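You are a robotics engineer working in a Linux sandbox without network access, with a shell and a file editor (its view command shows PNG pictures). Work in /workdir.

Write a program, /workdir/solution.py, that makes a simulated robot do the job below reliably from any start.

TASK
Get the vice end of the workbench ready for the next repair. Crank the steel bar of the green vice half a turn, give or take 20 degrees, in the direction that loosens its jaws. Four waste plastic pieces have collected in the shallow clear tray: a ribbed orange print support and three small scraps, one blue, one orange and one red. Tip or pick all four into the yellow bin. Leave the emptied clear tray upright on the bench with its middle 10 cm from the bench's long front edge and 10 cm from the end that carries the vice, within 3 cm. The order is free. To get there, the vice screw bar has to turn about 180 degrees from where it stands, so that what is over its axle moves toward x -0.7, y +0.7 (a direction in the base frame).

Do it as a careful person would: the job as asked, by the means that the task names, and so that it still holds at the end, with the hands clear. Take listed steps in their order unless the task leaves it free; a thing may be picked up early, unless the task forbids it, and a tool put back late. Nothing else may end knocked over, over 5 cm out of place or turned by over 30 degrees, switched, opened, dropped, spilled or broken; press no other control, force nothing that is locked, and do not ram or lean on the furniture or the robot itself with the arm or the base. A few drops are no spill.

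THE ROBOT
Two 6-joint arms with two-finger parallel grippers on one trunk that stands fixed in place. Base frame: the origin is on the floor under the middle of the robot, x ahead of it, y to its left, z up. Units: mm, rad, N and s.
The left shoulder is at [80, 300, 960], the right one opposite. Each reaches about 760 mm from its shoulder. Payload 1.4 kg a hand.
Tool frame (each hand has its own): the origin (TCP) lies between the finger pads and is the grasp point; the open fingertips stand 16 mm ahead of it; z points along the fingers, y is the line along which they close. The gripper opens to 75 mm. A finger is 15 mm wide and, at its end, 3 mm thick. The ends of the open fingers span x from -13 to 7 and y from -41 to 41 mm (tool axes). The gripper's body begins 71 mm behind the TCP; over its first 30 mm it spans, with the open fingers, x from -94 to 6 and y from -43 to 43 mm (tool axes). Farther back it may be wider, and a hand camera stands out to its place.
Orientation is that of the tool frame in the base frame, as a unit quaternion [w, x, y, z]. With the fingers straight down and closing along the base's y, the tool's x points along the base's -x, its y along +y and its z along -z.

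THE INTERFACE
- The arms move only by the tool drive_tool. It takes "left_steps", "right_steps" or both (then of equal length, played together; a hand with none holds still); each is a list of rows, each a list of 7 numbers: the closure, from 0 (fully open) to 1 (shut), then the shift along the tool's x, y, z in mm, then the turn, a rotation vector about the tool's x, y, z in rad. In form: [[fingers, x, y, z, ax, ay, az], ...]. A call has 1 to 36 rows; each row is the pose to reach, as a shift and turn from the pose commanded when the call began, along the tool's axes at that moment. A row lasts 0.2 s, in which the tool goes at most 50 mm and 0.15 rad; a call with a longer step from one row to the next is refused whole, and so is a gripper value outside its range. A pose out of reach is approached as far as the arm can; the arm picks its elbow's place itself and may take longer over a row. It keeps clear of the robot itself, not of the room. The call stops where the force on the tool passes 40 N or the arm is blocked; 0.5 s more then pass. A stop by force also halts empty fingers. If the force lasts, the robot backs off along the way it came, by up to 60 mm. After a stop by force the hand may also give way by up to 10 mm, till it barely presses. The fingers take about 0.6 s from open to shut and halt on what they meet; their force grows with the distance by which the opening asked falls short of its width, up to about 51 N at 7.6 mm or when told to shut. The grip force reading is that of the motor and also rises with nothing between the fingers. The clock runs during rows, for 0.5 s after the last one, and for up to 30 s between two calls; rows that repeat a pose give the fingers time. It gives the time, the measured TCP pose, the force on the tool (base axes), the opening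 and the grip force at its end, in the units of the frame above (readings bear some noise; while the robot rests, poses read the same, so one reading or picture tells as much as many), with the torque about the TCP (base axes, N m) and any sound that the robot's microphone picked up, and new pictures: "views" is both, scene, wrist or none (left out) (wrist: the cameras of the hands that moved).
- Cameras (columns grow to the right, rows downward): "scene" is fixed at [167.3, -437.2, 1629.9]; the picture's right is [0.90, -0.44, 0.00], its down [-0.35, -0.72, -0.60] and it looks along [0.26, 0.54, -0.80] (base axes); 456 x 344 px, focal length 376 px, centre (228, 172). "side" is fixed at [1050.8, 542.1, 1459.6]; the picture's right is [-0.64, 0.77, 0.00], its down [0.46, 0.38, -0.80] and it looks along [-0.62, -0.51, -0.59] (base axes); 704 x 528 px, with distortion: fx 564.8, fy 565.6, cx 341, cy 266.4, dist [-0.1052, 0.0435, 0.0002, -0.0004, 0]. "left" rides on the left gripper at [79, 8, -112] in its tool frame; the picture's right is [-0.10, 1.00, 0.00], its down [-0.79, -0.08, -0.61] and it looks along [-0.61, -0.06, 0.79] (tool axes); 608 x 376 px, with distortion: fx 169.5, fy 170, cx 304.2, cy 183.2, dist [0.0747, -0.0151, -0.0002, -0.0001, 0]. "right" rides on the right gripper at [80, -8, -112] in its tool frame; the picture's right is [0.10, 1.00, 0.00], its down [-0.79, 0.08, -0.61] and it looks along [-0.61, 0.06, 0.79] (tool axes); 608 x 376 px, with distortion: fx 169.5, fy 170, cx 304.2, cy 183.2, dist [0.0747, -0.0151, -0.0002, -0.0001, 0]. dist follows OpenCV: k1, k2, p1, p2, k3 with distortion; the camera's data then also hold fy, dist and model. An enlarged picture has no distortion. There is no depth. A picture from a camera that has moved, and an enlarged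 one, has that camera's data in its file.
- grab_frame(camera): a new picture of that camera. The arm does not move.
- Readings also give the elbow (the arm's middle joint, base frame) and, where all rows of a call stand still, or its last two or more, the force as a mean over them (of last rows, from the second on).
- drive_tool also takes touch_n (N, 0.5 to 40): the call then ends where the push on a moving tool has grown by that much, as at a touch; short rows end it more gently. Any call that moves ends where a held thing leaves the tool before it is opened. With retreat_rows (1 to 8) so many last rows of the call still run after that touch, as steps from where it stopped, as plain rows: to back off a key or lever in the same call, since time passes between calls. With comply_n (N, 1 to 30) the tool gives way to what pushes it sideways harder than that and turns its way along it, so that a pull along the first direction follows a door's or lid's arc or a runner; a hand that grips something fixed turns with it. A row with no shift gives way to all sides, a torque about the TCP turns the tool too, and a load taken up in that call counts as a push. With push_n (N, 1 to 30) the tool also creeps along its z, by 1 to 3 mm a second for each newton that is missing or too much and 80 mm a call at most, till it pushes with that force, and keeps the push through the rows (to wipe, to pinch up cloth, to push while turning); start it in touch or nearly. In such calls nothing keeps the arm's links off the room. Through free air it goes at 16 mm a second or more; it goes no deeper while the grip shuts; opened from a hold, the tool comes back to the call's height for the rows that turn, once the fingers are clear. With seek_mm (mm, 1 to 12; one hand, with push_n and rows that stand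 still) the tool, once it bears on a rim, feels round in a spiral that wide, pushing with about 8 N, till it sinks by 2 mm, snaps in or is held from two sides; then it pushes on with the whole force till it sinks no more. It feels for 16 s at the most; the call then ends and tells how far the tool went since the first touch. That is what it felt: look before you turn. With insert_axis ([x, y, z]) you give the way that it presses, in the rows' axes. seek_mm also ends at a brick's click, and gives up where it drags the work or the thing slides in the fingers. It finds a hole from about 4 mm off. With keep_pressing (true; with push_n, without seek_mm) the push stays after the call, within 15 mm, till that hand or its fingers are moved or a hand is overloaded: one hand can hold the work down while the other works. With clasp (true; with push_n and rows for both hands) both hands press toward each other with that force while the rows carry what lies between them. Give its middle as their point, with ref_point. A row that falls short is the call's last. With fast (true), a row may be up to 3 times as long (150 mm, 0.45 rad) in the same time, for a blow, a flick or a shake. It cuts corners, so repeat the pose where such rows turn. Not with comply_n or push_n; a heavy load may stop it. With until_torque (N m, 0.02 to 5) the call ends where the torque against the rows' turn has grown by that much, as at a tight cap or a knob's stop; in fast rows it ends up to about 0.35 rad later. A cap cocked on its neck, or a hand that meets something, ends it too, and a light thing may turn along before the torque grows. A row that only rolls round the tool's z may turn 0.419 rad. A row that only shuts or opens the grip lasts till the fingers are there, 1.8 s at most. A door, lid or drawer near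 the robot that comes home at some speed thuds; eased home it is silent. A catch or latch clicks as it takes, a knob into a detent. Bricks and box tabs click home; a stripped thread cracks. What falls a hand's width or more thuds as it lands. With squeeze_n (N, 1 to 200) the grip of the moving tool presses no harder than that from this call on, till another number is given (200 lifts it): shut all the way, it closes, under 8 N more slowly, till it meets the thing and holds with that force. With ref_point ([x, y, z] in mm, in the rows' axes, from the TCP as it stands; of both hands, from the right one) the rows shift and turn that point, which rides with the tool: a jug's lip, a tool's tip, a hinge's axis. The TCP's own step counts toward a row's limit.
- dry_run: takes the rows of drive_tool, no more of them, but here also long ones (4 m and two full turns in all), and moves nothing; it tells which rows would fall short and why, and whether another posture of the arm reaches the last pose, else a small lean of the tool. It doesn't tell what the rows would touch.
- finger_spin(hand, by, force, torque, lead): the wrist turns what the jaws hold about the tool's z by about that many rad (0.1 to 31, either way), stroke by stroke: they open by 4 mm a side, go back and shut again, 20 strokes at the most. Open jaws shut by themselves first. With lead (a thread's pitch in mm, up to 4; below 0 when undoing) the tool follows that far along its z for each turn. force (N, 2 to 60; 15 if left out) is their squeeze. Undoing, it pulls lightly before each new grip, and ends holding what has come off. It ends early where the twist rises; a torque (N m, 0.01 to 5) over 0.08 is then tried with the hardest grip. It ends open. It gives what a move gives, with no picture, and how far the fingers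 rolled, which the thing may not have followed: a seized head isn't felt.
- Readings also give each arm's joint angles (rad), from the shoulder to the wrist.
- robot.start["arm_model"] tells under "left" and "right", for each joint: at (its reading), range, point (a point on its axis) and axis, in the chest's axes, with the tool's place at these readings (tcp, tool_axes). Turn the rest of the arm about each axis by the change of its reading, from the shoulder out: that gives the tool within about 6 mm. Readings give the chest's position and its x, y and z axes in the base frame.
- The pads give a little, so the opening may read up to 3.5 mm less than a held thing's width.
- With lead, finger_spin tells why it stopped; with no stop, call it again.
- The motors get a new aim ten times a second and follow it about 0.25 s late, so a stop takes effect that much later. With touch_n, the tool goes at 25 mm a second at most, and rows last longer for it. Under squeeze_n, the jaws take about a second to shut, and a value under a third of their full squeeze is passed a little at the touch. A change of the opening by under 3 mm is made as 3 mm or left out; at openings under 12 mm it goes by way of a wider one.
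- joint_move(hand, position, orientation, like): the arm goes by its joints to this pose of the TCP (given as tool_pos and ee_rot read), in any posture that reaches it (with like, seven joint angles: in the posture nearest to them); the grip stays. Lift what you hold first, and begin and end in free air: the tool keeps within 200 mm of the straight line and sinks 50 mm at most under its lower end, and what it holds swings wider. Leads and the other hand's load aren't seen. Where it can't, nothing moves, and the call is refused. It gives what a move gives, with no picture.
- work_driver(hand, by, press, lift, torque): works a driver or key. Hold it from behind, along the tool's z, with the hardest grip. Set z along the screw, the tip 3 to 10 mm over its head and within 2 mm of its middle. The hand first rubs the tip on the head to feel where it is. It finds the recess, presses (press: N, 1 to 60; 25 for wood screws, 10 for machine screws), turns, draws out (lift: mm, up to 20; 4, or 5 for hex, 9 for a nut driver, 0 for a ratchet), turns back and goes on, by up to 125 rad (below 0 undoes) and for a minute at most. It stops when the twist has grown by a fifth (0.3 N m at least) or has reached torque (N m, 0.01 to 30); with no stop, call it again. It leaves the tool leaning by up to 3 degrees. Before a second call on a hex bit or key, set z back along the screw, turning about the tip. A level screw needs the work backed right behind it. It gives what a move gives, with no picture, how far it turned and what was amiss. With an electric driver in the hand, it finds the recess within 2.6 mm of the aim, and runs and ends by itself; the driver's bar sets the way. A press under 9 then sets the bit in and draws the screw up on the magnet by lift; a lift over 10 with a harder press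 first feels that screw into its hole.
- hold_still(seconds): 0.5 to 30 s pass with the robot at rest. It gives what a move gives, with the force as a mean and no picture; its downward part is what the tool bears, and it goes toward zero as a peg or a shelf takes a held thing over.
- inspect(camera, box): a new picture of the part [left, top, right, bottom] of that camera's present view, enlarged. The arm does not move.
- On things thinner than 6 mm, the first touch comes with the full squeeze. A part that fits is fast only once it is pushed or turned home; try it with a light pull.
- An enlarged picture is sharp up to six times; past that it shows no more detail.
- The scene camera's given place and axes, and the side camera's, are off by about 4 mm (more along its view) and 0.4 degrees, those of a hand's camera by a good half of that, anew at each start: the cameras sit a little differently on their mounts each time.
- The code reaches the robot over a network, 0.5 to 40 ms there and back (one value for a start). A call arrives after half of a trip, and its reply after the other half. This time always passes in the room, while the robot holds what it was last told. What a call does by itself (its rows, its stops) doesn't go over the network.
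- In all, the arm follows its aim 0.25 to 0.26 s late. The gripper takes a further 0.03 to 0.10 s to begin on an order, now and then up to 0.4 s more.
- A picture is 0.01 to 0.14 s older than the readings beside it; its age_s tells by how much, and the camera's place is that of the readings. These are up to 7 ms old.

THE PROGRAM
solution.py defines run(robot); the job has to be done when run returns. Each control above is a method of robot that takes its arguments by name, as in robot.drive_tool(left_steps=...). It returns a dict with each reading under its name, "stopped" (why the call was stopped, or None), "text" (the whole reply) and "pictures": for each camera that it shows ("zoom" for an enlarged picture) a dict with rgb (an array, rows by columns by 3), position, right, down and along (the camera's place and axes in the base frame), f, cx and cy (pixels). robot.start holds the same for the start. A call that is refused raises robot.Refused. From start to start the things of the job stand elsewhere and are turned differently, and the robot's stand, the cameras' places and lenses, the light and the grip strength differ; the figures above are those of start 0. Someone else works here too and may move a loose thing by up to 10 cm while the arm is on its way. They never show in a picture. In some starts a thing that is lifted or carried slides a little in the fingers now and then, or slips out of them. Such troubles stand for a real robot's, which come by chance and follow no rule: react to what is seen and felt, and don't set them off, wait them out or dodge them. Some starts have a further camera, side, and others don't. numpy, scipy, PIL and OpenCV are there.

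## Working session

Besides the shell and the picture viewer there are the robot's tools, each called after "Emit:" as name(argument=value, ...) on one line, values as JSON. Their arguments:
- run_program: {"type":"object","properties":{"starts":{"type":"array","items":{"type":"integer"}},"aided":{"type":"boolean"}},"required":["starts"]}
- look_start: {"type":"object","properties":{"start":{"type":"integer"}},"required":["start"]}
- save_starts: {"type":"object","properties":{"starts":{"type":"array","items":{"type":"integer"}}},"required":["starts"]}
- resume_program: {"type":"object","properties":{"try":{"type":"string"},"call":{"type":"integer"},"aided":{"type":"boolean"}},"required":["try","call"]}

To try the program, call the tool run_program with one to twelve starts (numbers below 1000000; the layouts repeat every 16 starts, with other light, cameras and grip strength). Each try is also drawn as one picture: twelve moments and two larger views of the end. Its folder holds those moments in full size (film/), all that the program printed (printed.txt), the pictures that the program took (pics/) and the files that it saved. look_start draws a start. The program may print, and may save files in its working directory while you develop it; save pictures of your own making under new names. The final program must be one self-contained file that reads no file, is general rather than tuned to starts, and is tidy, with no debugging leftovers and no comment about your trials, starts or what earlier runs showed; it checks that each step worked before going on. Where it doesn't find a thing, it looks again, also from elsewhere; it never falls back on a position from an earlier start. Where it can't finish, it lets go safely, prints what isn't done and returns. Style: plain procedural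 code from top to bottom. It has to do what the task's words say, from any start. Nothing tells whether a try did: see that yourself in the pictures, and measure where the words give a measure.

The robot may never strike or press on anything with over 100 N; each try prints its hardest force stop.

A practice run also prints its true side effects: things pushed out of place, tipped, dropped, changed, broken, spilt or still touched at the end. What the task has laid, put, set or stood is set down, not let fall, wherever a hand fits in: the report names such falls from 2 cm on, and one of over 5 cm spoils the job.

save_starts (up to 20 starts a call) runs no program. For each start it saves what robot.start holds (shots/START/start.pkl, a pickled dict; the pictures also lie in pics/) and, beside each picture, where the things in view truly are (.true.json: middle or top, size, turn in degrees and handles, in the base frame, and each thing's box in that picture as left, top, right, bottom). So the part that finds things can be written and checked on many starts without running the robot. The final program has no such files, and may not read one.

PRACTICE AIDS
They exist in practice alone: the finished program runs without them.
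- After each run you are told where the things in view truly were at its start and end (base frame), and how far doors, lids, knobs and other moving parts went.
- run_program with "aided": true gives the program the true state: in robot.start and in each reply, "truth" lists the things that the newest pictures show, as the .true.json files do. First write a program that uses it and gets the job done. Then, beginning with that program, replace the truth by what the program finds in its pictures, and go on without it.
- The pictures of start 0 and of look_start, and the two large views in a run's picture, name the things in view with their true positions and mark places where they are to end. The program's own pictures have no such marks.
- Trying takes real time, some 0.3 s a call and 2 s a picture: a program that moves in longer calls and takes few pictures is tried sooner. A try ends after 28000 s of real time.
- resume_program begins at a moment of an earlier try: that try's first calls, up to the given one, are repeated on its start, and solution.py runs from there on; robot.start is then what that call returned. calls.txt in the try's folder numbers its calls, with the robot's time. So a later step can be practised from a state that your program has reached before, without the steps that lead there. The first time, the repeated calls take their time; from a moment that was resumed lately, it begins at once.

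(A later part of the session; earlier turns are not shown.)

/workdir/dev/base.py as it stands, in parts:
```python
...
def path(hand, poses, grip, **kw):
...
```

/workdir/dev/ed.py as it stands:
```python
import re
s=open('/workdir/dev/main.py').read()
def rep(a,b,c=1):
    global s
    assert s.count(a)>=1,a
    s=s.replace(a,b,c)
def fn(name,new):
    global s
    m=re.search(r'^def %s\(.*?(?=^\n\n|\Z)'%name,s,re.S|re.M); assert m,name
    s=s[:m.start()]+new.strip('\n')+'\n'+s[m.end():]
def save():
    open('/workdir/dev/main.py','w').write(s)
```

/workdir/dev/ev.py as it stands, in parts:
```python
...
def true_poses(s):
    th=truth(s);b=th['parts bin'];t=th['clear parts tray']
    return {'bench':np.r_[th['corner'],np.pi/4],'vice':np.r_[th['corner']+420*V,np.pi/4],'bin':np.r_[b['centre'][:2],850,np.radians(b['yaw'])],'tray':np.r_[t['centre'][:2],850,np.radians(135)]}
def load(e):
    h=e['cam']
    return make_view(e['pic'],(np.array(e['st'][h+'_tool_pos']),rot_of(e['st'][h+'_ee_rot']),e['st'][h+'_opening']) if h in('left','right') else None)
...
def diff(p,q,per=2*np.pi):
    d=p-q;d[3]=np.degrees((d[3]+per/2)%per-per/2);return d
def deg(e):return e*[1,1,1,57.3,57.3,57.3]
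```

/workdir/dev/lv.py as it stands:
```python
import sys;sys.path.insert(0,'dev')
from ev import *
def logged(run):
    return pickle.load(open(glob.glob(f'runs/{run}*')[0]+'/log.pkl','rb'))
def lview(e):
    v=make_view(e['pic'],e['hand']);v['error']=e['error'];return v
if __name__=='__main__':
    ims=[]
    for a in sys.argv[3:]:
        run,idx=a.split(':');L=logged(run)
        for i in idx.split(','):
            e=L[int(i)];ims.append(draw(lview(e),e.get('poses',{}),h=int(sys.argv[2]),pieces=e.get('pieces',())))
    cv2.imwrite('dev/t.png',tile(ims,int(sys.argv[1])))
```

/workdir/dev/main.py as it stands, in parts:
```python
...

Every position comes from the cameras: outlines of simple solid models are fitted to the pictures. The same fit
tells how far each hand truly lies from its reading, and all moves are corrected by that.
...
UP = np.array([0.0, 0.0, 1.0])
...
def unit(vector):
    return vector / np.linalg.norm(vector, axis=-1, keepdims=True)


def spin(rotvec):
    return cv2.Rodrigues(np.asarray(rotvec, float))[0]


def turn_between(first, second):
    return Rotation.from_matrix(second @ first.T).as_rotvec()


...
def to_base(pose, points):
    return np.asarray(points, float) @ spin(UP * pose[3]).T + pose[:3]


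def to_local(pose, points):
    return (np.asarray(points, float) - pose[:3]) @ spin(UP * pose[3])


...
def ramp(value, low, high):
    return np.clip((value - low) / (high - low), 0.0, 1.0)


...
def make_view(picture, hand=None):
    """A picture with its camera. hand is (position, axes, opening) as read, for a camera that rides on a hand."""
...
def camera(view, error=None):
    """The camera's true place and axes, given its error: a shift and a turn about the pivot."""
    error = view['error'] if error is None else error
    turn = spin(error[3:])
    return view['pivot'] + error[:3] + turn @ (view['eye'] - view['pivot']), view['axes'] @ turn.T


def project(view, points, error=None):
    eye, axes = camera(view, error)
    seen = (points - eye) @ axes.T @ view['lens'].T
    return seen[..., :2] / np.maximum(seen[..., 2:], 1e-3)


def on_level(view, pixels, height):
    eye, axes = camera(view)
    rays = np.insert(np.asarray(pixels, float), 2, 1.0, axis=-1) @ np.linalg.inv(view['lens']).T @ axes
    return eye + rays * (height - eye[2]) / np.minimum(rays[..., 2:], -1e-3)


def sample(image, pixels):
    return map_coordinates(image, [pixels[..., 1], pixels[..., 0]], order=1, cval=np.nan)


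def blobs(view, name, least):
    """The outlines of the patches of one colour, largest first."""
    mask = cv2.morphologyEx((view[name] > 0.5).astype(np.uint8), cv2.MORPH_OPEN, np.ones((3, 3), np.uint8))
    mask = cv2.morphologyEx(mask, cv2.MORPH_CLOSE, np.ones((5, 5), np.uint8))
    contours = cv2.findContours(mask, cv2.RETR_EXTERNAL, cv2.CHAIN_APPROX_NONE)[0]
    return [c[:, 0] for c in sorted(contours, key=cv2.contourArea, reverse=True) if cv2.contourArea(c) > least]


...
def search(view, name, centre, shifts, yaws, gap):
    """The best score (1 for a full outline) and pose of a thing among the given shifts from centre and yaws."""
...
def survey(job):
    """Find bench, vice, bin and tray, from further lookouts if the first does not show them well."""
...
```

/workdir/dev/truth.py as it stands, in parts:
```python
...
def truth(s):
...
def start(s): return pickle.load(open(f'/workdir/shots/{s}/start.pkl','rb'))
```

View /workdir/dev/t.png

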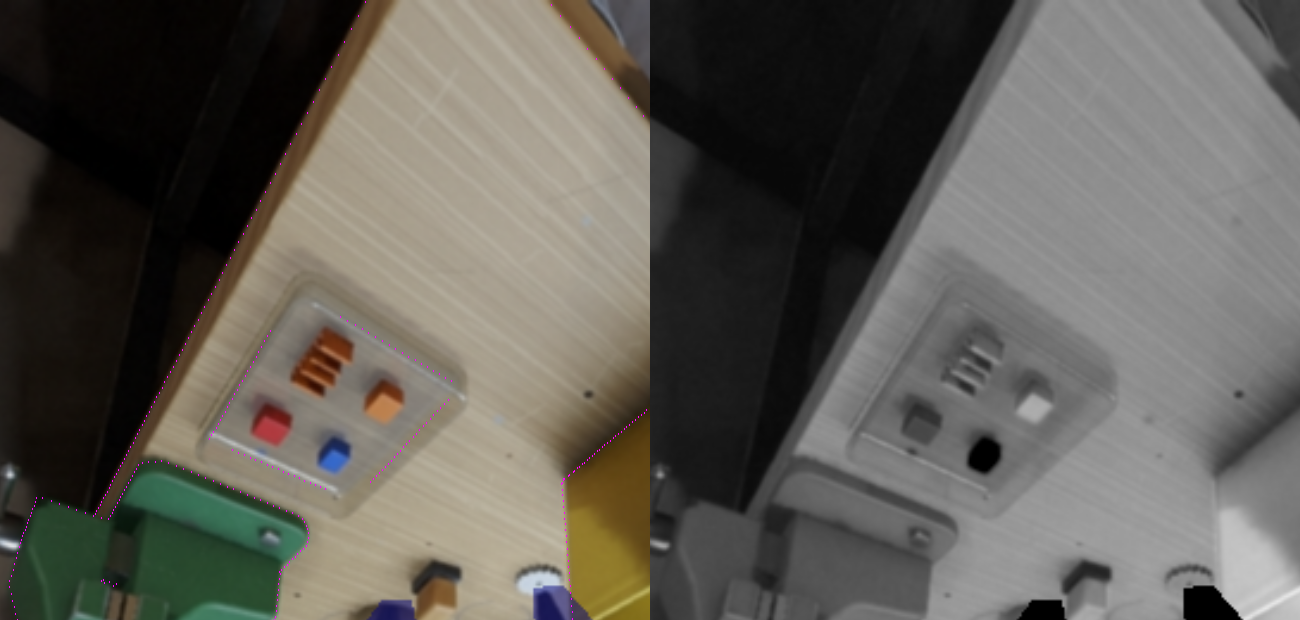

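```bash
cd /workdir && cat dev/truth.py dev/t_survey.py; cat > dev/replay.py <<'EOF'
"""replay logged surveys offline"""
import sys;sys.path.insert(0,'dev')
from lv import *
from multiprocessing import Pool
import types
def one(d):
    s=int(d.split('start')[1]);L=pickle.load(open(d+'/log.pkl','rb'))
    it=iter(L[1:])
    def nxt(*a):
        e=next(it);v=make_view(e['pic'],e['hand']);return v
    main.move=lambda *a,**k:None;main.wrist_view=nxt;main.fixed_view=nxt
    job={'robot':types.SimpleNamespace(start={'pictures':{'scene':L[0]['pic']}}),'poses':{},'error':{'left':np.zeros(6)}}
    try: main.survey(job)
    except Exception as ex: return d+' '+repr(ex)
    T=true_poses(s%16);P=job['poses']
    rel=to_local(P['bench'],P['vice'][:3])
    return '%s z%5.1f vice_rel %s '%(d[5:],P['bench'][2]-850,rel[:2]-[0,-420])+' '.join('%s%s'%(n[:2],diff(P[n],T[n],np.pi if n=='tray' else 2*np.pi)[[0,1,3]]) for n in('bench','vice','bin','tray'))+' e%s'%deg(job['error']['left'])[:3]
if __name__=='__main__':
    ds=[d for d in sorted(glob.glob('runs/*_start*')) if int(d[5:8])>=int(sys.argv[1]) and glob.glob(d+'/log.pkl')]
    with Pool(8) as p:
        for r in p.map(one,ds):print(r)
EOF
nproc; python dev/replay.py 8
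```

```text
import json,pickle,numpy as np
U=np.array([1,1,0])/2**.5;V=np.array([1,-1,0])/2**.5;Z=np.array([0,0,1.])
def truth(s):
    th={}
    for ss in (s%16,s%16+16):
      for c in ['scene','left','right','side']:
        for t in json.load(open(f'/workdir/shots/{ss}/pics/000_{c}.true.json'))['things']:
            n=t['name']
            if n=='failed print scrap': n={14:'blue',16:'orange',18:'red',20:'other'}[int(t['size'][1])]
            th[n]=t
    tray=np.array(th['clear parts tray']['centre']);C=tray-75*U-220*V;C[2]=850
    th['corner']=C
    return th
def start(s): return pickle.load(open(f'/workdir/shots/{s}/start.pkl','rb'))
import sys;sys.path.insert(0,'dev')
from ev import *
rng=np.random.default_rng(1)
for run in sorted(glob.glob('runs/006_*')):
  s=int(run.split('start')[1]);L,T=pickle.load(open(run+'/log.pkl','rb'));tp=true_poses(s)
  for rep in range(2):
    t0=time.time();v=load(L[2]);sc=load(L[0])
    if rep:v['error']=np.r_[rng.normal(0,5,3),rng.normal(0,.035,3)]
    P={};S={}
    for n in('vice','bin'):S[n],P[n]=find_anew(v,n,850)
    P,q=fit([v],P,{n:(30,.2) for n in P},(20,12,8),10)
    P['bench']=find_bench(v,P['vice'])
    P,q=fit([v],P,{n:(30,.2) for n in P},(14,8,4),10)
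    d0=diff(P['bench'],tp['bench'])
    P,q=fit([v,sc],P,{n:(30,.2) for n in P},(36,24,14,8,4,3),20)
    pcs=find_pieces(v,P)
    st,P['tray']=find_tray(v,P,to_base(P['bench'],[150,-200,0]),170)
    P,q2=fit([v],P,{'bench':(0,0),'vice':(0,0),'bin':(0,0),'tray':(10,.1)},(7,4,3))
    print(s,np.round([*S.values(),st],2)*100,d0,'|',*[diff(P[n],tp[n],np.pi if n=='tray' else 2*np.pi) for n in('bench','vice','bin','tray')],np.array(list(q2.values()))*100,len(pcs),'%.1f'%(time.time()-t0))
2
008_start33 z  2.0 vice_rel [ 0.4 -0.8] be[2.4 3.9 0.1] vi[4.  4.2 0. ] bi[1.1 3.7 0.3] tr[-2.3  5.6 -3. ] e[ 1.4 -1.2  4.4]
008_start34 z -2.2 vice_rel [-0.4 -0.6] be[-1.8 -0.9  0.2] vi[-0.6 -0.6  0.6] bi[-2.   1.9 -1. ] tr[-0.6  1.2  3. ] e[-3.5  2.6  0.6]
009_start48 z  0.6 vice_rel [-0.4  1.4] be[-4.3  0.1  0.3] vi[-3.8  2.5  0.5] bi[-4.9  3.1  0.3] tr[-8.9  2.9  3. ] e[ 1.9 11.2 -7.4]
009_start49 z  0.7 vice_rel [ 0.5 -1.1] be[ 1.2 -3.5 -0.2] vi[ 1.5 -4.7  0.1] bi[ 0.1 -4.7  0.1] tr[-3.7 -3.  -3. ] e[-3.2 -4.2  4.1]
009_start50 z  3.2 vice_rel [-0.4 -0.6] be[ 0.4 -3.9  0.9] vi[5.1 0.  0.8] bi[-0.7  3.8 -0.2] tr[2.1 1.6 3. ] e[ 1.8 -0.6  4.7]
009_start51 z -3.3 vice_rel [  0.5 -17.6] be[-10.8   5.7   0. ] vi[ 2.1 -6.3  0.2] bi[ 0.6 -5.  -0.1] tr[-3.6 -5.  -3. ] e[-2.9 -2.3 -1.5]
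009_start52 z -7.6 vice_rel [ 8.5 -2.2] be[-4.5  3.   0.3] vi[4.8 9.2 0.7] bi[-0.5 10.2  0.2] tr[ 2.9 11.8  3. ] e[-4.8  2.1 -0.5]
009_start53 z  0.9 vice_rel [0.5 0. ] be[-0.9 -3.1  0.2] vi[ 0.4 -1.8  0.3] bi[-0.3 -2.4  0.5] tr[ 0.3 -1.  -3. ] e[ 1.   1.6 -4.6]
009_start54 z -1.6 vice_rel [-0.9  0.1] be[-1.6 -1.1  0.1] vi[-1.5 -1.   0.4] bi[-2.9 -1.6  0. ] tr[-6.3  0.7  3. ] e[-7.9 -1.1  0.6]
009_start55 z  0.4 vice_rel [-0.9 -1.8] be[-4.8 -3.2 -0.3] vi[-5.9 -6.8 -0.2] bi[-5.  -5.4 -0.4] tr[-3.9 -3.6  3. ] e[-6.1  1.1  0.6]
```

```bash
cd /workdir && cat > dev/z.py <<'EOF'
import sys;sys.path.insert(0,'dev')
from lv import *
def rel(v):
    rgb=v['rgb'];valid=np.isfinite(v['bench'])
    red, green, blue = rgb.transpose(2, 0, 1)
    grey = (red + green + blue) / 3 + 12
    warm, sunny = (red - green) / grey, (green - blue) / grey
    wood = valid & (grey > 70) & (warm > 0.03) & (warm < 0.3) & (sunny > 0.08) & (sunny < np.minimum(0.42, 0.17 + 1.6 * warm))
    wood &= grey >= np.median(grey[wood])
    g,w,s=(np.median(i[wood]) for i in (grey,warm,sunny))
    return grey/g,warm-w,sunny-s
np.set_printoptions(precision=2)
for d in sorted(glob.glob('runs/00[89]_*')):
    L=pickle.load(open(d+'/log.pkl','rb'))
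    for i in (1,2):
        e=L[i];v=lview(e);R=rel(v);b=e['poses']['bench'];eye=to_local(b,camera(v)[0]);out=[]
        t=np.arange(20,320,5.)
        for nm,side,top in (('F',np.c_[t,0*t,0*t-15],np.c_[t,0*t-25,0*t]),('E',np.c_[0*t,-t,0*t-15],np.c_[0*t+15,-t,0*t])):
            if (eye[1]>40 if nm=='F' else eye[0]<-40):
                f=lambda P:np.array([np.nanmedian(sample(im,project(v,to_base(b,P)))) for im in R])
                out.append('%s side%s top%s'%(nm,f(side),f(top)))
        print(d[5:],i,*out)
EOF
python dev/z.py 2>/dev/null
```

```text
008_start33 1 F side[0.37 0.19 0.14] top[ 0.97  0.   -0.01] E side[0.42 0.25 0.17] top[0.83 0.04 0.03]
008_start33 2 F side[0.37 0.21 0.11] top[0.94 0.02 0.02]
008_start34 1 F side[0.55 0.21 0.14] top[ 1.06 -0.   -0.01]
008_start34 2 E side[0.44 0.16 0.1 ] top[0.75 0.07 0.09]
009_start48 1 F side[0.41 0.22 0.1 ] top[ 1.03 -0.   -0.01] E side[0.47 0.18 0.11] top[0.87 0.04 0.05]
009_start48 2 E side[0.41 0.17 0.06] top[ 0.94  0.01 -0.01]
009_start49 1 F side[0.38 0.18 0.08] top[ 1.   -0.   -0.01] E side[0.43 0.18 0.06] top[0.84 0.03 0.03]
009_start49 2
009_start50 1 F side[0.62 0.23 0.15] top[1.1 0.  0. ]
009_start50 2
009_start51 1 F side[ 0.21 -0.01 -0.08] top[0.88 0.06 0.05] E side[0.48 0.24 0.13] top[0.9  0.05 0.04]
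009_start51 2
009_start52 1 F side[0.4  0.2  0.14] top[0.91 0.01 0.01] E side[0.1  0.16 0.02] top[0.91 0.02 0.03]
009_start52 2 E side[0.39 0.31 0.18] top[0.84 0.03 0.  ]
009_start53 1 F side[0.38 0.22 0.15] top[ 1.02 -0.   -0.01] E side[0.44 0.3  0.18] top[0.9  0.03 0.03]
009_start53 2 E side[0.38 0.29 0.18] top[ 0.85  0.02 -0.01]
009_start54 1 F side[0.56 0.23 0.11] top[1. 0. 0.]
009_start54 2
009_start55 1 F side[0.54 0.23 0.13] top[0.97 0.01 0.  ]
009_start55 2
```

```bash
cd /workdir && python - <<'EOF'
import sys;sys.path.insert(0,'dev')
import ed
ed.rep("(2 * grey + 4 * (green - blue)) / wood_grey,","(2 * grey + 4 * (green - blue)) / wood_grey * (1 - 0.5 * ramp(warm + sunny, 0.14, 0.3)),")
ed.save()
EOF
python dev/replay.py 8
cat > dev/sm.py <<'EOF'
"""short summary of logged runs"""
import sys,glob,re
for a in sys.argv[1:]:
  for d in sorted(glob.glob(f'/workdir/runs/{a}*')):
    out=[];lt=lb=None
    for l in open(d+'/notes.txt'):
        if l.startswith('LOOK'):
            n=l.split()[1]
            b,t=[[float(x) for x in m.split()] for m in re.search(r'bin \[(.*?)\] tray \[(.*?)\]',l).groups()]
            if lt is None or abs(t[0]-lt[0])+abs(t[1]-lt[1])>9: out.append('T%s(%.0f,%.0f,%.0f)'%(n,t[0],t[1],t[3]));lt=t
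            if lb is None or abs(b[0]-lb[0])+abs(b[1]-lb[1])>9: out.append('B%s(%.0f,%.0f,%.0f)'%(n,b[0],b[1],b[3]));lb=b
        elif l.startswith('pick ->'): out.append('p'+l.split()[2][0])
        elif l.startswith('put_in_bin'): out.append('b'+l.split()[2][0])
        elif l.startswith('lower_to'): out.append('%.0f'%float(l.split()[2]))
        elif l.startswith('find_bar'): out.append('bar'+re.search(r'\((\d+)',l).group(1))
        elif 'stopped' in l: out.append('STOP[%s]'%l[l.index('stopped'):][:70].strip())
        elif 'Error' in l or 'Trouble' in l: out.append(l.strip()[:90])
    print(d.split('/')[-1],*out)
EOF
python dev/sm.py 009
```

```text
008_start33 z  2.0 vice_rel [ 0.4 -0.9] be[2.5 3.8 0.1] vi[4.  4.1 0. ] bi[1.2 3.7 0.3] tr[-2.3  5.6 -3. ] e[ 1.4 -1.3  4.3]
008_start34 z -1.6 vice_rel [-0.4 -0.7] be[-1.4 -0.5  0.2] vi[-0.2 -0.3  0.6] bi[-1.6  2.1 -0.8] tr[-0.1  1.5  3. ] e[-4.2  2.  -0.1]
009_start48 z  0.6 vice_rel [-0.4  1.6] be[-3.9 -0.9  0.4] vi[-3.5  1.8  0.6] bi[-4.7  2.2  0.3] tr[-8.5  2.   3. ] e[ 2.4 10.3 -7.3]
009_start49 z  0.6 vice_rel [ 0.5 -1.1] be[ 1.1 -3.5 -0.1] vi[ 1.5 -4.7  0.1] bi[ 0.1 -4.7  0.1] tr[-3.8 -3.  -3. ] e[-3.3 -4.1  4.1]
009_start50 z  4.7 vice_rel [-0.4 -0.2] be[ 2.4 -1.8  0.7] vi[5.7 1.3 0.7] bi[ 0.6  3.8 -0.2] tr[3.9 2.6 3. ] e[ 1.3 -2.   2.6]
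009_start51 z -4.7 vice_rel [-0.3 -1.4] be[-0.4 -5.5  0.3] vi[ 1.7 -5.4  0.3] bi[ 0.3 -4.2 -0.1] tr[ 0.9 -3.1 -3. ] e[-3.1 -2.9 -2.6]
009_start52 z -8.8 vice_rel [ 0.1 -2.1] be[-2.8  5.4  0.1] vi[-0.8  4.5  0.1] bi[-1.4  7.1  0.2] tr[-1.6  7.  -3. ] e[-7.6 -1.7  2.2]
009_start53 z  0.9 vice_rel [0.4 0.2] be[-0.5 -3.9  0.2] vi[ 0.8 -2.4  0.3] bi[ 0.1 -3.1  0.5] tr[ 0.8 -1.7 -3. ] e[ 1.5  0.8 -4.6]
009_start54 z -0.8 vice_rel [-0.8 -0. ] be[-0.6  0.2  0. ] vi[-0.8 -0.1  0.4] bi[-2.4 -1.2  0.1] tr[-5.4  1.6 -3. ] e[-8.7 -1.8 -0.1]
009_start55 z  1.1 vice_rel [-0.8 -2.2] be[-3.  -0.9 -0.5] vi[-4.8 -5.8 -0.3] bi[-3.8 -5.1 -0.3] tr[-8.2 -2.2 -3. ] e[-6.7  0.7 -0.9]
009_start48 T3(479,46,135) B3(635,306,310) T4(469,52,135) -2 pT bT T6(460,51,136) B6(643,310,311) T7(492,49,138) pF B8(635,304,310) T9(484,52,137) -2 pT bT pF -2 pT bT T16(473,44,142) B16(643,310,313) T17(482,46,140) -4 pT bT T19(494,58,135) B19(637,304,310) 2 -1 T21(469,176,221) T22(409,148,134) bar0 B25(632,309,311) bar179
009_start49 T3(449,75,135) B3(562,337,285) T4(440,78,135) 1 pT bT T6(445,70,134) 0 pT bT T9(441,65,136) 1 pT bT T12(446,69,137) 0 pT bT 0 -2 T17(388,167,136) T18(384,173,134) -1 -1 bar0 bar0
009_start50 T3(484,-28,136) B3(628,274,34) 1 pT bT 1 pT bT T9(494,-22,135) 2 pT bT T13(501,-19,136) 1 pT bT 1 0 -4 0 -4 -0 -4 -1 -5 -0 -5 1 bar0 bar179
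009_start51 T3(485,38,135) B3(588,321,147) 3 pT bT 5 pT bT pF T12(481,43,136) 3 pT bT T15(479,33,136) 5 pT B16(579,320,148) bT T17(490,42,137) 4 -2 T19(438,146,46) T20(401,156,-43) B21(587,325,147) bar0 bar6
009_start52 T3(447,84,137) B3(548,372,142) 6 pT bT 8 pF T9(456,84,136) 11 pF 10 pF 10 pF 11 pF 10 pF 10 pF 10 pF T22(453,78,138) B22(540,370,142) 10 pF 9 pF 9 pF T29(458,73,138) 10 pF 10 pF 7 -2 T34(412,179,52) T35(389,192,142) T36(388,172,142) B36(556,364,143) 4 -1 T38(376,185,140) bar0 B41(553,371,141) bar3
009_start53 T3(520,77,135) B3(616,332,354) 1 pT bT T7(525,70,134) 4 pT bT 6 pT bT T12(521,75,135) 1 pT bT T15(528,69,135) 3 1 T17(455,160,45) T18(443,182,129) T19(451,179,134) bar0 bar4
009_start54 T3(479,-29,135) B3(607,192,270) T4(470,-24,135) 1 pT B5(569,234,358) bT T6(480,-29,135) B6(608,194,629) 2 pT B8(569,235,718) bT B9(608,196,989) 3 pT B11(569,236,1078) bT B12(609,196,1350) 4 pT B14(569,236,1438) bT 4 -0 0 -0 -1 1 -3 1 -3 -2 -5 1 bar0 bar177
009_start55 T3(478,-33,134) B3(543,190,264) 1 pT bT 2 pT bT 9 pF -2 pT bT T14(489,-32,134) 6 pT bT 4 1 T19(409,56,164) 1 1 T21(405,61,165) bar0 B24(549,194,265) bar162 bar0
```

```bash
cd /workdir && ls runs/009_start48 runs/009_start48/film | head -40; head -c 600 runs/009_start48/calls.txt; grep -E "^LOOK|pieces|^pick" runs/009_start48/notes.txt | cut -c1-215 | head -42; python dev/lv.py 3 300 009_start48:3,4,6,7,8,9
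```

```text
runs/009_start48:
calls.txt
film
film.png
log.pkl
notes.txt
pics
printed.txt
solution.py

runs/009_start48/film:
00_0s.png
01_17s.png
02_39s.png
03_53s.png
04_73s.png
05_95s.png
06_115s.png
07_142s.png
08_174s.png
09_194s.png
10_234s.png
11_260s.png
1 1.8 s drive_tool
2 4.5 s drive_tool
3 4.5 s inspect
4 4.5 s grab_frame
5 8.7 s drive_tool
6 8.7 s inspect
7 11.2 s drive_tool
8 12.1 s drive_tool
9 13.0 s drive_tool
10 14.5 s drive_tool
11 15.6 s drive_tool
12 16.5 s drive_tool
13 16.5 s inspect
14 17.8 s drive_tool
15 18.9 s drive_tool
16 22.2 s drive_tool
17 23.1 s drive_tool
18 25.4 s drive_tool
19 27.0 s drive_tool
20 28.5 s drive_tool
21 31.2 s drive_tool
22 31.2 s inspect
23 38.5 s drive_tool
24 39.5 s drive_tool
25 40.4 s drive_tool
26 46.7 s drive_tool
27 47.8 s drive_tool
28 49.7 s drive_tool
29 50.7 s drive_tool
30 53.4 s drive_to  pieces o[443.  56.][18. 35.] r[486.  11.][19. 22.] o[474.  84.][15. 18.] b[516.  42.][10. 15.]
LOOK 3 left [ 2.7 11.4 -9.4  3.7  3.9 -2.7] {'bin': 0.59, 'tray': 0.97} {'bench': 1.0, 'vice': 0.92, 'bin': 0.91, 'tray': 0.91} bin [634.7 306.4 850.6 310.3] tray [479.1  45.9 850.6 135.3] 0.9s
  pieces o[443.  56.][18. 37.] o[473.  85.][16. 19.] r[485.  11.][20. 20.] o[712.  85.][22. 34.]OUT0.46 b[516.  43.][12. 18.]
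LOOK 4 left [ 2.2 11.2 -9.9  3.8  4.  -2.8] {'tray': 0.99} {'bench': 0.62, 'vice': 0.28, 'bin': 0.0, 'tray': 0.8} bin [634.7 306.4 850.6 310.3] tray [468.8  52.2 850.6 135.1] 0.1s
  pieces o[443.  56.][19. 38.] o[473.  85.][16. 19.] r[485.  11.][19. 20.] b[516.  43.][13. 18.]
pick -> True 0.3s
LOOK 5 left [ 0.7  2.9 -8.9  1.5  5.7 -2.7] {'bin': 1.0} {'bench': 1.0, 'vice': 0.88, 'bin': 0.98} bin [635.1 305.7 850.6 310.4] tray [468.8  52.2 850.6 135.1] 0.1s
LOOK 6 left [ 11.9   9.  -21.4  -0.7   0.8  -2. ] {'bin': 0.39, 'tray': 0.68} {'bench': 1.0, 'vice': 0.22, 'bin': 0.63, 'tray': 0.63} bin [642.7 309.5 850.6 311.1] tray [459.8  51.2 850.6 136.5] 1.2s
  pieces o[426.  70.][16. 32.] o[451.  96.][14. 16.] o[648.  96.][18. 25.]OUT0.42 b[489.  60.][11. 14.]
LOOK 7 left [ 11.8   9.6 -21.3  -0.6   0.9  -1.8] {'tray': 0.94} {'bench': 0.0, 'vice': 0.0, 'bin': 0.12, 'tray': 0.92} bin [642.9 307.  850.6 311.4] tray [492.4  49.4 850.6 137.5] 0.4s
  pieces o[457.  61.][17. 35.] o[484.  89.][15. 17.] b[528.  49.][13. 16.]
pick -> False 0.5s
LOOK 8 left [  2.1  10.7 -11.5   3.8   3.7  -2.5] {'bin': 0.7, 'tray': 0.96} {'bench': 1.0, 'vice': 0.95, 'bin': 0.9, 'tray': 0.95} bin [635.4 304.2 850.6 310. ] tray [485.4  51.2 850.6 136.2] 0.9s
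  pieces o[447.  59.][18. 37.] o[477.  88.][16. 19.] b[520.  46.][12. 17.]
LOOK 9 left [  0.5   9.6 -10.3   3.4   3.9  -2.9] {'tray': 0.92} {'bench': 0.78, 'vice': 0.75, 'bin': 0.0, 'tray': 0.94} bin [635.4 304.2 850.6 310. ] tray [484.5  52.4 850.6 137.4] 0.1s
  pieces o[446.  59.][20. 38.] o[477.  89.][16. 20.] b[520.  47.][14. 19.]
pick -> True 0.3s
LOOK 10 left [ 0.   2.2 -9.9  1.5  5.5 -2.6] {'bin': 0.99} {'bench': 1.0, 'vice': 0.88, 'bin': 0.96} bin [634.5 305.4 850.6 310.4] tray [484.5  52.4 850.6 137.4] 0.1s
LOOK 11 left [ 10.    8.2 -24.3   0.4   2.7  -2.4] {'bin': 0.41, 'tray': 0.42} {'bench': 1.0, 'vice': 0.16, 'bin': 0.65} bin [640.  308.2 850.6 309.7] tray [484.5  52.4 850.6 137.4] 1.2s
  pieces o[426.  74.][16. 32.] o[451. 100.][14. 16.]
LOOK 12 left [ 10.2   8.4 -23.4   0.2   2.5  -2.2] {'tray': 0.81} {'bench': 0.0, 'vice': 0.33, 'bin': 0.31, 'tray': 0.72} bin [639.9 306.2 850.6 309.8] tray [489.4  55.5 850.6 136.2] 0.4s
  pieces o[457.  69.][15. 34.]
pick -> False 0.5s
LOOK 13 left [  1.4  10.4 -12.8   3.6   3.5  -2.4] {'bin': 0.68, 'tray': 0.96} {'bench': 1.0, 'vice': 0.95, 'bin': 0.92, 'tray': 0.91} bin [633.7 305.  850.6 310.5] tray [488.9  54.8 850.6 136.8] 0.9s
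  pieces o[449.  61.][17. 37.] o[479.  90.][16. 19.]
LOOK 14 left [ -0.6   8.6 -10.    3.2   4.   -2.9] {'tray': 0.93} {'bench': 1.0, 'vice': 0.88, 'bin': 0.95, 'tray': 0.89} bin [633.  307.6 850.6 310.3] tray [488.6  55.8 850.6 138. ] 0.1s
  pieces o[448.  62.][19. 36.] o[479.  91.][16. 19.]
pick -> True 0.2s
LOOK 15 left [-0.6  2.2 -9.4  1.4  5.6 -2.6] {'bin': 0.99} {'bench': 1.0, 'vice': 0.88, 'bin': 0.98} bin [634.8 305.5 850.6 310.4] tray [488.6  55.8 850.6 138. ] 0.1s
LOOK 16 left [ -1.8   3.8 -10.1  -2.   -0.    1.2] {'bin': 0.41, 'tray': 0.75} {'bench': 0.0, 'vice': 0.57, 'bin': 0.49, 'tray': 0.67} bin [643.2 310.5 850.6 313.3] tray [472.7  43.5 850.6 141.9] 1.2s
  pieces o[437.  52.][17. 36.] o[681.  83.][20. 35.]OUT0.45
LOOK 17 left [ -1.8   3.6 -10.1  -2.1  -0.    1.2] {'tray': 0.83} {'bench': 0.0, 'vice': 0.0, 'bin': 0.03, 'tray': 0.67} bin [642.9 311.  850.6 313.1] tray [482.3  46.5 850.6 140.1] 0.4s
  pieces o[450.  49.][19. 39.]
pick -> True 0.6s
LOOK 18 left [  1.1   4.4 -11.1   1.5   4.7  -2.5] {'bin': 0.97} {'bench': 1.0, 'vice': 0.29, 'bin': 0.95} bin [638.7 309.5 850.6 310.6] tray [482.3  46.5 850.6 140.1] 0.1s
LOOK 19 left [ 1.2  7.8 -7.7  4.   2.1 -2.2] {'bin': 0.62, 'tray': 0.99} {'bench': 1.0, 'vice': 0.81, 'bin': 0.84, 'tray': 0.92} bin [637.3 304.3 850.6 310.3] tray [493.6  58.3 850.6 135.1] 0.9s
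  pieces o[716.  86.][23. 31.]OUT0.43
LOOK 20 left [ 2.4  9.8 -9.5  4.5  2.1 -2.1] {'tray': 1.0} {'bench': 0.7, 'vice': 0.65, 'bin': 0.0, 'tray': 0.86} bin [637.3 304.3 850.6 310.3] tray [493.7  57.6 850.6 136.1] 0.1s
LOOK 21 left [  1.2   8.5 -10.7   3.5   3.6  -2.8] {'bin': 0.59, 'tray': 0.67} {'bench': 1.0, 'vice': 0.79, 'bin': 0.88, 'tray': 0.33} bin [634.9 304.9 850.6 310.3] tray [469.  176.3 850.6 220.6] 1.2s
  pieces o[711.  85.][23. 30.]OUT0.44
LOOK 22 left [ -2.   10.1 -11.4   3.8   4.8  -2.2] {'tray': 0.78} {'bench': 0.88, 'vice': 0.0, 'bin': 0.92, 'tray': 0.82} bin [637.  307.9 850.6 309.6] tray [409.  148.  850.6 134.3] 0.4s
LOOK 23 left [  1.5   8.6 -10.4   3.3   3.9  -2.3] {'bin': 1.0, 'tray': 0.99} {'bench': 1.0, 'vice': 0.78, 'bin': 0.96, 'tray': 0.71} bin [635.2 305.5 850.6 310.5] tray [412.7 146.1 850.6 133.9] 0.1s
```

View /workdir/dev/t.png

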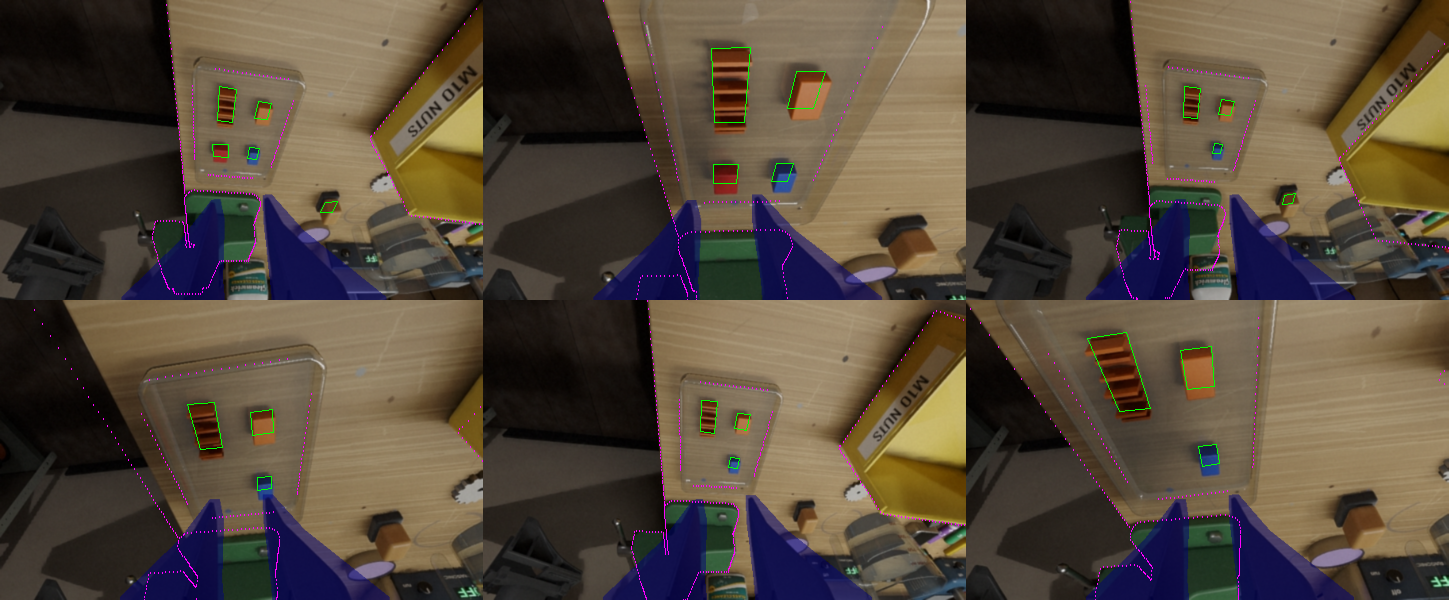

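```bash
cd /workdir && cat > dev/z.py <<'EOF'
import sys,re;sys.path.insert(0,'dev')
from lv import *
st=start(0)
def ik(hand,position,axes):
    model=st['arm_model'][hand];position=position-st['chest position']
    used = np.linalg.norm(model['axis'], axis=1) > 0.5
    hinges, points = unit(np.array(model['axis'])[used]), np.array(model['point'])[used]
    angles = np.zeros(used.sum())
    for _ in range(60):
        turn, shift, lines = np.eye(3), np.zeros(3), []
        for hinge, point, angle in zip(hinges, points, angles):
            lines.append((turn @ hinge, turn @ point + shift))
            turn = turn @ spin(hinge * angle)
            shift = lines[-1][1] - turn @ point
        tcp = turn @ model['tcp'] + shift
        miss = np.append((position - tcp) / 200, turn_between(turn @ np.transpose(model['tool_axes']), axes))
        directions, origins = np.transpose(lines, (1, 0, 2))
        slopes = np.hstack([np.cross(directions, tcp - origins) / 200, directions])
        if np.linalg.norm(miss) < 0.002: break
        step = np.linalg.solve(slopes @ slopes.T + 1e-3 * np.eye(len(angles)), slopes @ miss)
        angles += step * min(1.0, 0.4 / abs(step).max())
    return angles,slopes.T*np.array([200,200,200,1,1,1])[:,None]
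print(st['arm_model']['left'])
W=np.array([1/2,1/2,1/2,1/.008,1/.008,1/.008])
for d in sorted(glob.glob('runs/00[89]_*')):
    L=pickle.load(open(d+'/log.pkl','rb'));good=[]
    for l in open(d+'/notes.txt'):
        if l.startswith('LOOK') and 'left' in l:
            sh=eval(re.findall(r'\{.*?\}',l)[1])
            if sh['bench']>.8 and sh['vice']>.7 and sh['bin']>.8: good.append(int(l.split()[1]))
    if len(good)<4: continue
    E=np.array([L[i]['error'] for i in good]);J=np.array([ik('left',*L[i]['hand'][:2])[1] for i in good])
    A=(J*W[None,:,None]).reshape(-1,6);b=(E*W).ravel()
    dq=np.linalg.solve(A.T@A+np.eye(6)/.05**2,A.T@b)
    print(d[5:],len(good),'const rms',deg(E.std(0)),'joint rms',deg((E-J@dq).std(0)),'bias',deg((E-J@dq).mean(0)),'dq',np.degrees(dq))
EOF
python dev/z.py
```

```text
{'at': [0.00454, 0.46583, 0.0, 1.62839, 1.0383, 1.57813, -0.00419], 'range': [[-2.58309, 3.01942], [-1.53589, 2.05949], [0.0, 0.0], [0.03491, 3.05433], [-1.53589, 1.53589], [0.03491, 3.10669], [-2.05949, 2.05949]], 'point': [[60.0, 300.0, -40.9], [80.0, 299.9, 0.0], [80.0, 299.9, 0.0], [198.6, 299.3, 235.9], [440.8, 298.2, 165.4], [480.9, 298.1, 91.7], [441.7, 298.5, 56.1]], 'axis': [[0.0, 0.0, -1.0], [0.0046, 1.0, 0.0], [0.0, 0.0, 0.0], [0.0046, 1.0, 0.0], [0.0046, 1.0, 0.0], [1.0, -0.0046, 0.0091], [-0.0091, -0.0072, 0.9999]], 'slides': [False, False, False, False, False, False, False], 'tcp': [398.9, 299.8, -75.3], 'tool_axes': [[-0.9999, 0.0087, -0.0091], [0.0086, 0.9999, 0.0073], [0.0091, 0.0072, -0.9999]]}
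008_start33 13 const rms [1.1 2.4 0.4 0.8 0.4 0.1] joint rms [0.8 1.7 0.8 0.3 0.1 0.2] bias [-0.6 -0.1 -0.1 -0.  -0.1 -0. ] dq [ 1.  -3.4  4.2 -4.5  2.9  1.5]
008_start34 16 const rms [1.  0.9 1.9 0.3 0.5 0.2] joint rms [1.6 0.7 1.1 0.3 0.3 0.2] bias [-0.1  0.4  0.  -0.1  0.1  0. ] dq [-0.4  2.4 -4.2  3.7  0.5  0.7]
009_start48 10 const rms [1.  3.4 1.3 1.  1.1 0.2] joint rms [1.4 3.  3.  0.1 0.6 0.2] bias [ 1.4 -0.1  0.5 -0.   0.2 -0. ] dq [-0.6  4.3 -4.9  5.5 -0.1 -3.4]
009_start49 8 const rms [1.3 2.  0.3 0.7 0.7 0.2] joint rms [1.7 2.1 1.4 0.3 0.2 0.2] bias [-0.8 -0.5 -0.3 -0.1 -0.2  0. ] dq [ 1.5 -3.1  3.5 -3.6  3.   1.6]
009_start50 11 const rms [0.8 0.8 2.3 0.4 0.6 0.2] joint rms [2.4 1.1 1.8 0.3 0.4 0.2] bias [ 1.4 -1.3  1.2  0.1  0.4 -0. ] dq [-0.2  3.2 -6.1  4.   0.8  1.9]
009_start51 8 const rms [1.7 0.9 1.9 0.2 0.2 0.1] joint rms [2.  0.9 1.4 0.2 0.2 0.1] bias [-0.  -0.1  0.1  0.   0.   0. ] dq [ 0.3  0.9 -0.4  0.9  0.3  1.5]
009_start53 9 const rms [1.7 2.9 2.8 1.1 0.6 0.2] joint rms [2.3 2.8 3.5 0.2 0.7 0.2] bias [ 1.4 -0.7  0.6  0.2  0.2  0. ] dq [ 0.1  5.2 -7.8  6.8  0.6  1.7]
009_start55 11 const rms [0.7 0.8 0.7 0.1 0.2 0.2] joint rms [0.7 0.9 1.8 0.1 0.2 0.2] bias [-0.7  0.3 -0.5 -0.1 -0.2  0. ] dq [ 1.3 -1.8  2.6 -1.   1.5  2. ]
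```

```bash
cd /workdir && python - <<'EOF'
s=open('dev/z.py').read()
s=s.replace("print(st['arm_model']['left'])\n","")
s+='''
    for nm,H in (('q1',[-ik('left',*L[i]['hand'][:2])[0][0] for i in good]),('tcp',[np.arctan2(*(L[i]['hand'][0]-[60,300,0])[[1,0]]) for i in good])):
        F=np.array([(E[k].reshape(2,3)@spin(UP*h)).ravel() for k,h in enumerate(H)])
        print('     ',nm,deg(F.std(0)),deg(F.mean(0)))
'''
s=s.replace(",'bias',deg((E-J@dq).mean(0)),'dq',np.degrees(dq)","")
open('dev/z.py','w').write(s)
EOF
python dev/z.py
```

```text
008_start33 13 const rms [1.1 2.4 0.4 0.8 0.4 0.1] joint rms [0.8 1.7 0.8 0.3 0.1 0.2]
      q1 [1.4 1.8 0.4 0.3 0.1 0.1] [ 1.5  1.1  2.6  2.3 -3.7  1.3]
      tcp [1.4 1.8 0.4 0.4 0.2 0.1] [ 1.5  1.1  2.6  2.4 -3.6  1.3]
008_start34 16 const rms [1.  0.9 1.9 0.3 0.5 0.2] joint rms [1.6 0.7 1.1 0.3 0.3 0.2]
      q1 [2.3 0.9 1.9 0.3 0.3 0.2] [-1.3  4.1  0.1  0.2  1.9  1.3]
      tcp [2.3 0.9 1.9 0.3 0.3 0.2] [-1.3  4.1  0.1  0.1  1.9  1.3]
009_start48 10 const rms [1.  3.4 1.3 1.  1.1 0.2] joint rms [1.4 3.  3.  0.1 0.6 0.2]
      q1 [1.8 3.2 1.3 0.3 0.5 0.2] [ -2.5   6.9 -10.1   1.4   5.1  -2.6]
      tcp [1.8 3.2 1.3 0.3 0.5 0.2] [ -2.5   6.9 -10.1   1.3   5.1  -2.6]
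009_start49 8 const rms [1.3 2.  0.3 0.7 0.7 0.2] joint rms [1.7 2.1 1.4 0.3 0.2 0.2]
      q1 [2.2 2.  0.3 0.4 0.2 0.2] [-0.4 -2.   3.2  2.4 -3.3  1. ]
      tcp [2.2 1.9 0.3 0.4 0.1 0.2] [-0.3 -2.   3.2  2.4 -3.2  1. ]
009_start50 11 const rms [0.8 0.8 2.3 0.4 0.6 0.2] joint rms [2.4 1.1 1.8 0.3 0.4 0.2]
      q1 [0.8 1.1 2.3 0.2 0.5 0.2] [ 2.9  2.1  2.6 -0.   1.6  2.3]
      tcp [0.8 1.1 2.3 0.2 0.5 0.2] [ 2.8  2.1  2.6 -0.   1.6  2.3]
009_start51 8 const rms [1.7 0.9 1.9 0.2 0.2 0.1] joint rms [2.  0.9 1.4 0.2 0.2 0.1]
      q1 [2.  0.7 1.9 0.2 0.2 0.1] [-1.8 -2.9 -5.5 -0.3  1.5  1.2]
      tcp [2.  0.7 1.9 0.2 0.2 0.1] [-1.8 -2.9 -5.5 -0.3  1.5  1.2]
009_start53 9 const rms [1.7 2.9 2.8 1.1 0.6 0.2] joint rms [2.3 2.8 3.5 0.2 0.7 0.2]
      q1 [1.4 3.4 2.8 0.2 0.7 0.2] [ 1.6 -0.4 -2.6 -0.1  4.4  1.7]
      tcp [1.5 3.3 2.8 0.2 0.7 0.2] [ 1.6 -0.4 -2.6 -0.1  4.4  1.7]
009_start55 11 const rms [0.7 0.8 0.7 0.1 0.2 0.2] joint rms [0.7 0.9 1.8 0.1 0.2 0.2]
      q1 [1.4 1.3 0.7 0.2 0.2 0.2] [-5.5 -6.9  0.1  0.6 -0.3  1.2]
      tcp [1.4 1.3 0.7 0.2 0.2 0.2] [-5.5 -7.   0.1  0.6 -0.3  1.2]
```

```bash
cd /workdir && cat > dev/z.py <<'EOF'
import sys,re;sys.path.insert(0,'dev')
from lv import *
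from multiprocessing import Pool
def one(d):
    s=int(d.split('start')[1]);L=pickle.load(open(d+'/log.pkl','rb'));out=[];th=truth(s)
    felt=np.array(th['felt applicator']['centre'])
    for i,e in enumerate(L):
        if 'poses' not in e or e['hand'] is None or i>20: continue
        v=lview(e);P=e['poses'];bright=v['rgb'].max(2)
        for blob in blobs(v,'warm',25):
            hull=cv2.convexHull(blob)[:,0];m=on_level(v,hull.mean(0),860)
            inside = (cv2.fillConvexPoly(np.zeros(bright.shape, np.uint8), hull, 1) > 0) & (v['warm'] > 0.5)
            if not inside.any(): continue
            r,g,b=np.median(v['rgb'][inside],axis=0)
            ring=hull + 0.8 * (hull - hull.mean(0))
            ar=np.nanmedian([sample(c,ring) for c in v['rgb'].transpose(2,0,1)],axis=1)
            pc=[p for p in e.get('pieces',[]) if np.linalg.norm(p['pose'][:2]-m[:2])<25 and p['colour']!='blue']
            if not pc: continue
            p=min(pc,key=lambda p:np.linalg.norm(p['pose'][:2]-m[:2]))
            k='felt' if np.linalg.norm(m[:2]-felt[:2])<70 else ('out' if not p['in_tray'] else 'red' if p['colour']=='red' else 'supp' if max(p['size'])>28 else 'orange')
            out.append((k,min(p['size']),max(p['size']),np.median(v['vivid'][inside]),np.percentile(bright[inside],80)/ar.max(),(r-g)/r,(r-b)/r,np.percentile(v['rgb'][...,0][inside]-v['rgb'][...,1][inside],75)/ar.max()))
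    return out
if __name__=='__main__':
    np.set_printoptions(precision=2)
    with Pool(2) as p: R=sum(p.map(one,sorted(glob.glob('runs/00[89]_*'))),[])
    print('min max vivid bright (r-g)/r (r-b)/r (r-g)/around')
    for k in('felt','out','orange','supp','red'):
        A=np.array([r[1:] for r in R if r[0]==k])
        if len(A): print(k,len(A));print(np.nanpercentile(A,[0,5,50,95,100],axis=0))
EOF
python dev/z.py 2>/dev/null; grep -B14 -A2 "pick -> False" runs/009_start5[15]/notes.txt | cut -d- -f2- | cut -c1-170
```

```text
min max vivid bright (r-g)/r (r-b)/r (r-g)/around
felt 44
[[18.09 24.78  0.38  0.92  0.31  0.62  0.3 ]
 [20.14 29.21  0.38  0.93  0.31  0.63  0.31]
 [23.41 35.15  0.41  1.14  0.38  0.7   0.41]
 [25.41 41.79  0.46  1.25  0.42  0.74  0.49]
 [25.91 42.79  0.46  2.51  0.43  0.74  0.94]]
orange 93
[[13.5  15.56  0.23  1.18  0.24  0.37  0.37]
 [15.18 18.21  0.3   1.3   0.27  0.47  0.39]
 [15.9  19.22  0.41  1.36  0.35  0.65  0.49]
 [16.43 20.22  0.62  1.43  0.48  0.79  0.61]
 [16.73 20.49  0.75  1.46  0.58  0.85  0.69]]
supp 72
[[14.57 31.59  0.51  0.82  0.43  0.61  0.39]
 [16.93 34.98  0.59  0.87  0.48  0.73  0.4 ]
 [18.35 37.49  0.72  1.05  0.55  0.84  0.47]
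 [19.62 39.02  0.87  1.24  0.6   0.9   0.58]
 [20.46 39.27  0.88  1.47  0.61  0.91  0.69]]
red 22
[[18.33 18.72  0.9   1.03  0.62  0.59  0.76]
 [18.34 19.3   0.95  1.08  0.62  0.6   0.77]
 [18.86 20.08  1.08  1.27  0.71  0.73  0.86]
 [20.04 20.87  1.2   1.32  0.78  0.82  0.95]
 [20.35 20.98  1.23  1.33  0.79  0.82  0.96]]
plan_release [561.9 314.  921.7] pitch 20 y [0.4 0.9 0.2] () 4.8s
   74.0 l 5 [ 562.  314. 1025.] err [-1.8 -0.4  1. ] 1.2 F [-3.6, 0.0, -2.4] op 13.2   
   79.9 l 26 [562. 314. 922.] err [-0.3  1.9 -0.3] 0.7 F [2.8, -0.3, 1.6] op 13.2   
   81.4 l 1 [562. 316. 921.] err [-0.1  0.4 -0.2] 0.1 F [-1.0, 0.4, 1.0] op 27.2 {'squeeze_n': 15}  
   83.5 l 6 [ 562.  314. 1025.] err [-1.7  0.3 -4.7] 0.7 F [8.4, 0.5, 1.3] op 27.2   
put_in_bin -> True 4.9s
   86.0 l 9 [ 438.   70. 1025.] err [ 1.6 -2.9  1.2] 0.3 F [1.4, -1.1, -0.3] op 27.2   
LOOK 9 left [-3.3 -2.5 -6.4  0.6  1.4  1.2] {'bin': 0.44, 'tray': 0.97} {'bench': 1.0, 'vice': 0.86, 'bin': 0.98, 'tray': 0.91} bin [583.6 321.  846.7 147.3] tray [488.3 
  pieces o[450.  50.][18. 37.] o[480.  79.][16. 19.] o[725.  72.][23. 38.]OUT0.44
plan_pick [475.8  83.4 867.4] pitch 20 y [0.7 0.7 0. ] (np.float64(35.60835933685303),) 0.1s
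   88.1 l 2 [ 476.   83. 1025.] err [-1.8  1.4  6.9] 1.3 F [1.8, -2.0, 2.0] op 35.2   
   89.6 l 4 [476.  83. 912.] err [ 2.1 -0.8  3.6] 0.5 F [0.8, -1.1, 2.6] op 35.2   
LOOK 10 left [-4.5 -3.7 -4.8  0.6  1.7  0.7] {'tray': 0.89} {'bench': 0.98, 'vice': 0.62, 'bin': 1.0, 'tray': 0.64} bin [582.4 320.8 846.7 147.3] tray [486.2  42.9 846.7 
  pieces o[449.  51.][19. 36.] o[519.  49.][16. 19.] o[729.  70.][24. 37.]OUT0.45
> False 0.2s
   91.2 l 4 [ 477.   81. 1025.] err [-1.  -0.4 -5.1] 0.3 F [-6.7, 3.0, -3.8] op 35.2   
   92.6 l 3 [ 435.   74. 1025.] err [ 0.9  1.4 -4.4] 1.1 F [5.4, -2.7, 2.2] op 35.2   
-
  pieces o[448. -24.][18. 37.] o[478.   5.][16. 19.] o[711.   4.][24. 32.]OUT0.50
plan_pick [443.4 -19.9 871.2] pitch 20 y [0.7 0.7 0. ] (np.float64(37.92522048950195),) 0.1s
   81.7 l 2 [ 443.  -20. 1028.] err [-0.6  1.7 -1. ] 0.6 F [-4.1, 3.7, -3.6] op 38.2   
   83.2 l 4 [443. -20. 916.] err [ 1.8 -1.   5.9] 1.0 F [-0.3, 0.4, 0.2] op 38.2   
LOOK 10 left [-9.1 -3.1 -1.6  0.5 -0.5  1.3] {'tray': 0.95} {'bench': 0.65, 'vice': 0.57, 'bin': 0.0, 'tray': 0.83} bin [543.8 188.7 850.4 264. ] tray [477.4 -31.9 850.4 
  pieces o[445. -22.][18. 36.] o[475.   6.][15. 19.]
plan_pick [440.6 -18.  871.2] pitch 20 y [0.7 0.7 0. ] (np.float64(37.97954559326172),) 0.1s
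   84.7 l 3 [441. -18. 911.] err [ -1.8   0.5 -10.3] 1.3 F [2.9, -3.1, 1.8] op 38.2   
   86.0 l 3 [441. -18. 911.] err [-1.2  0.1 -6.4] 1.1 F [0.0, 0.8, -1.4] op 38.2   
   87.1 l 2 [441. -18. 911.] err [ 0.5 -1.  -0. ] 0.5 F [-2.0, 1.2, -1.2] op 38.2   
   90.4 l 13 [441. -18. 862.] err [ 1.7 -1.2 13.6] 1.4 F [1.1, -1.8, 1.2] op 38.2   
   91.3 l 1 [442. -19. 886.] err [-1.2  0.6 -5.9] 0.5 F [-4.0, 2.6, -1.1] op 38.2   
lower_to_touch -> 9.379855927697463 0.0s
   92.5 l 2 [441. -19. 916.] err [ 0.3 -0.1 -4. ] 0.3 F [-3.0, 2.0, -1.6] op 38.2   
> False 0.3s
   94.1 l 4 [ 441.  -19. 1028.] err [-0.1 -0.1  0.7] 0.3 F [-5.0, 5.4, -5.5] op 38.2   
   95.2 l 2 [ 430.    5. 1028.] err [-0.6 -3.3 -3.2] 1.0 F [-1.1, 1.3, -3.0] op 38.2   
```

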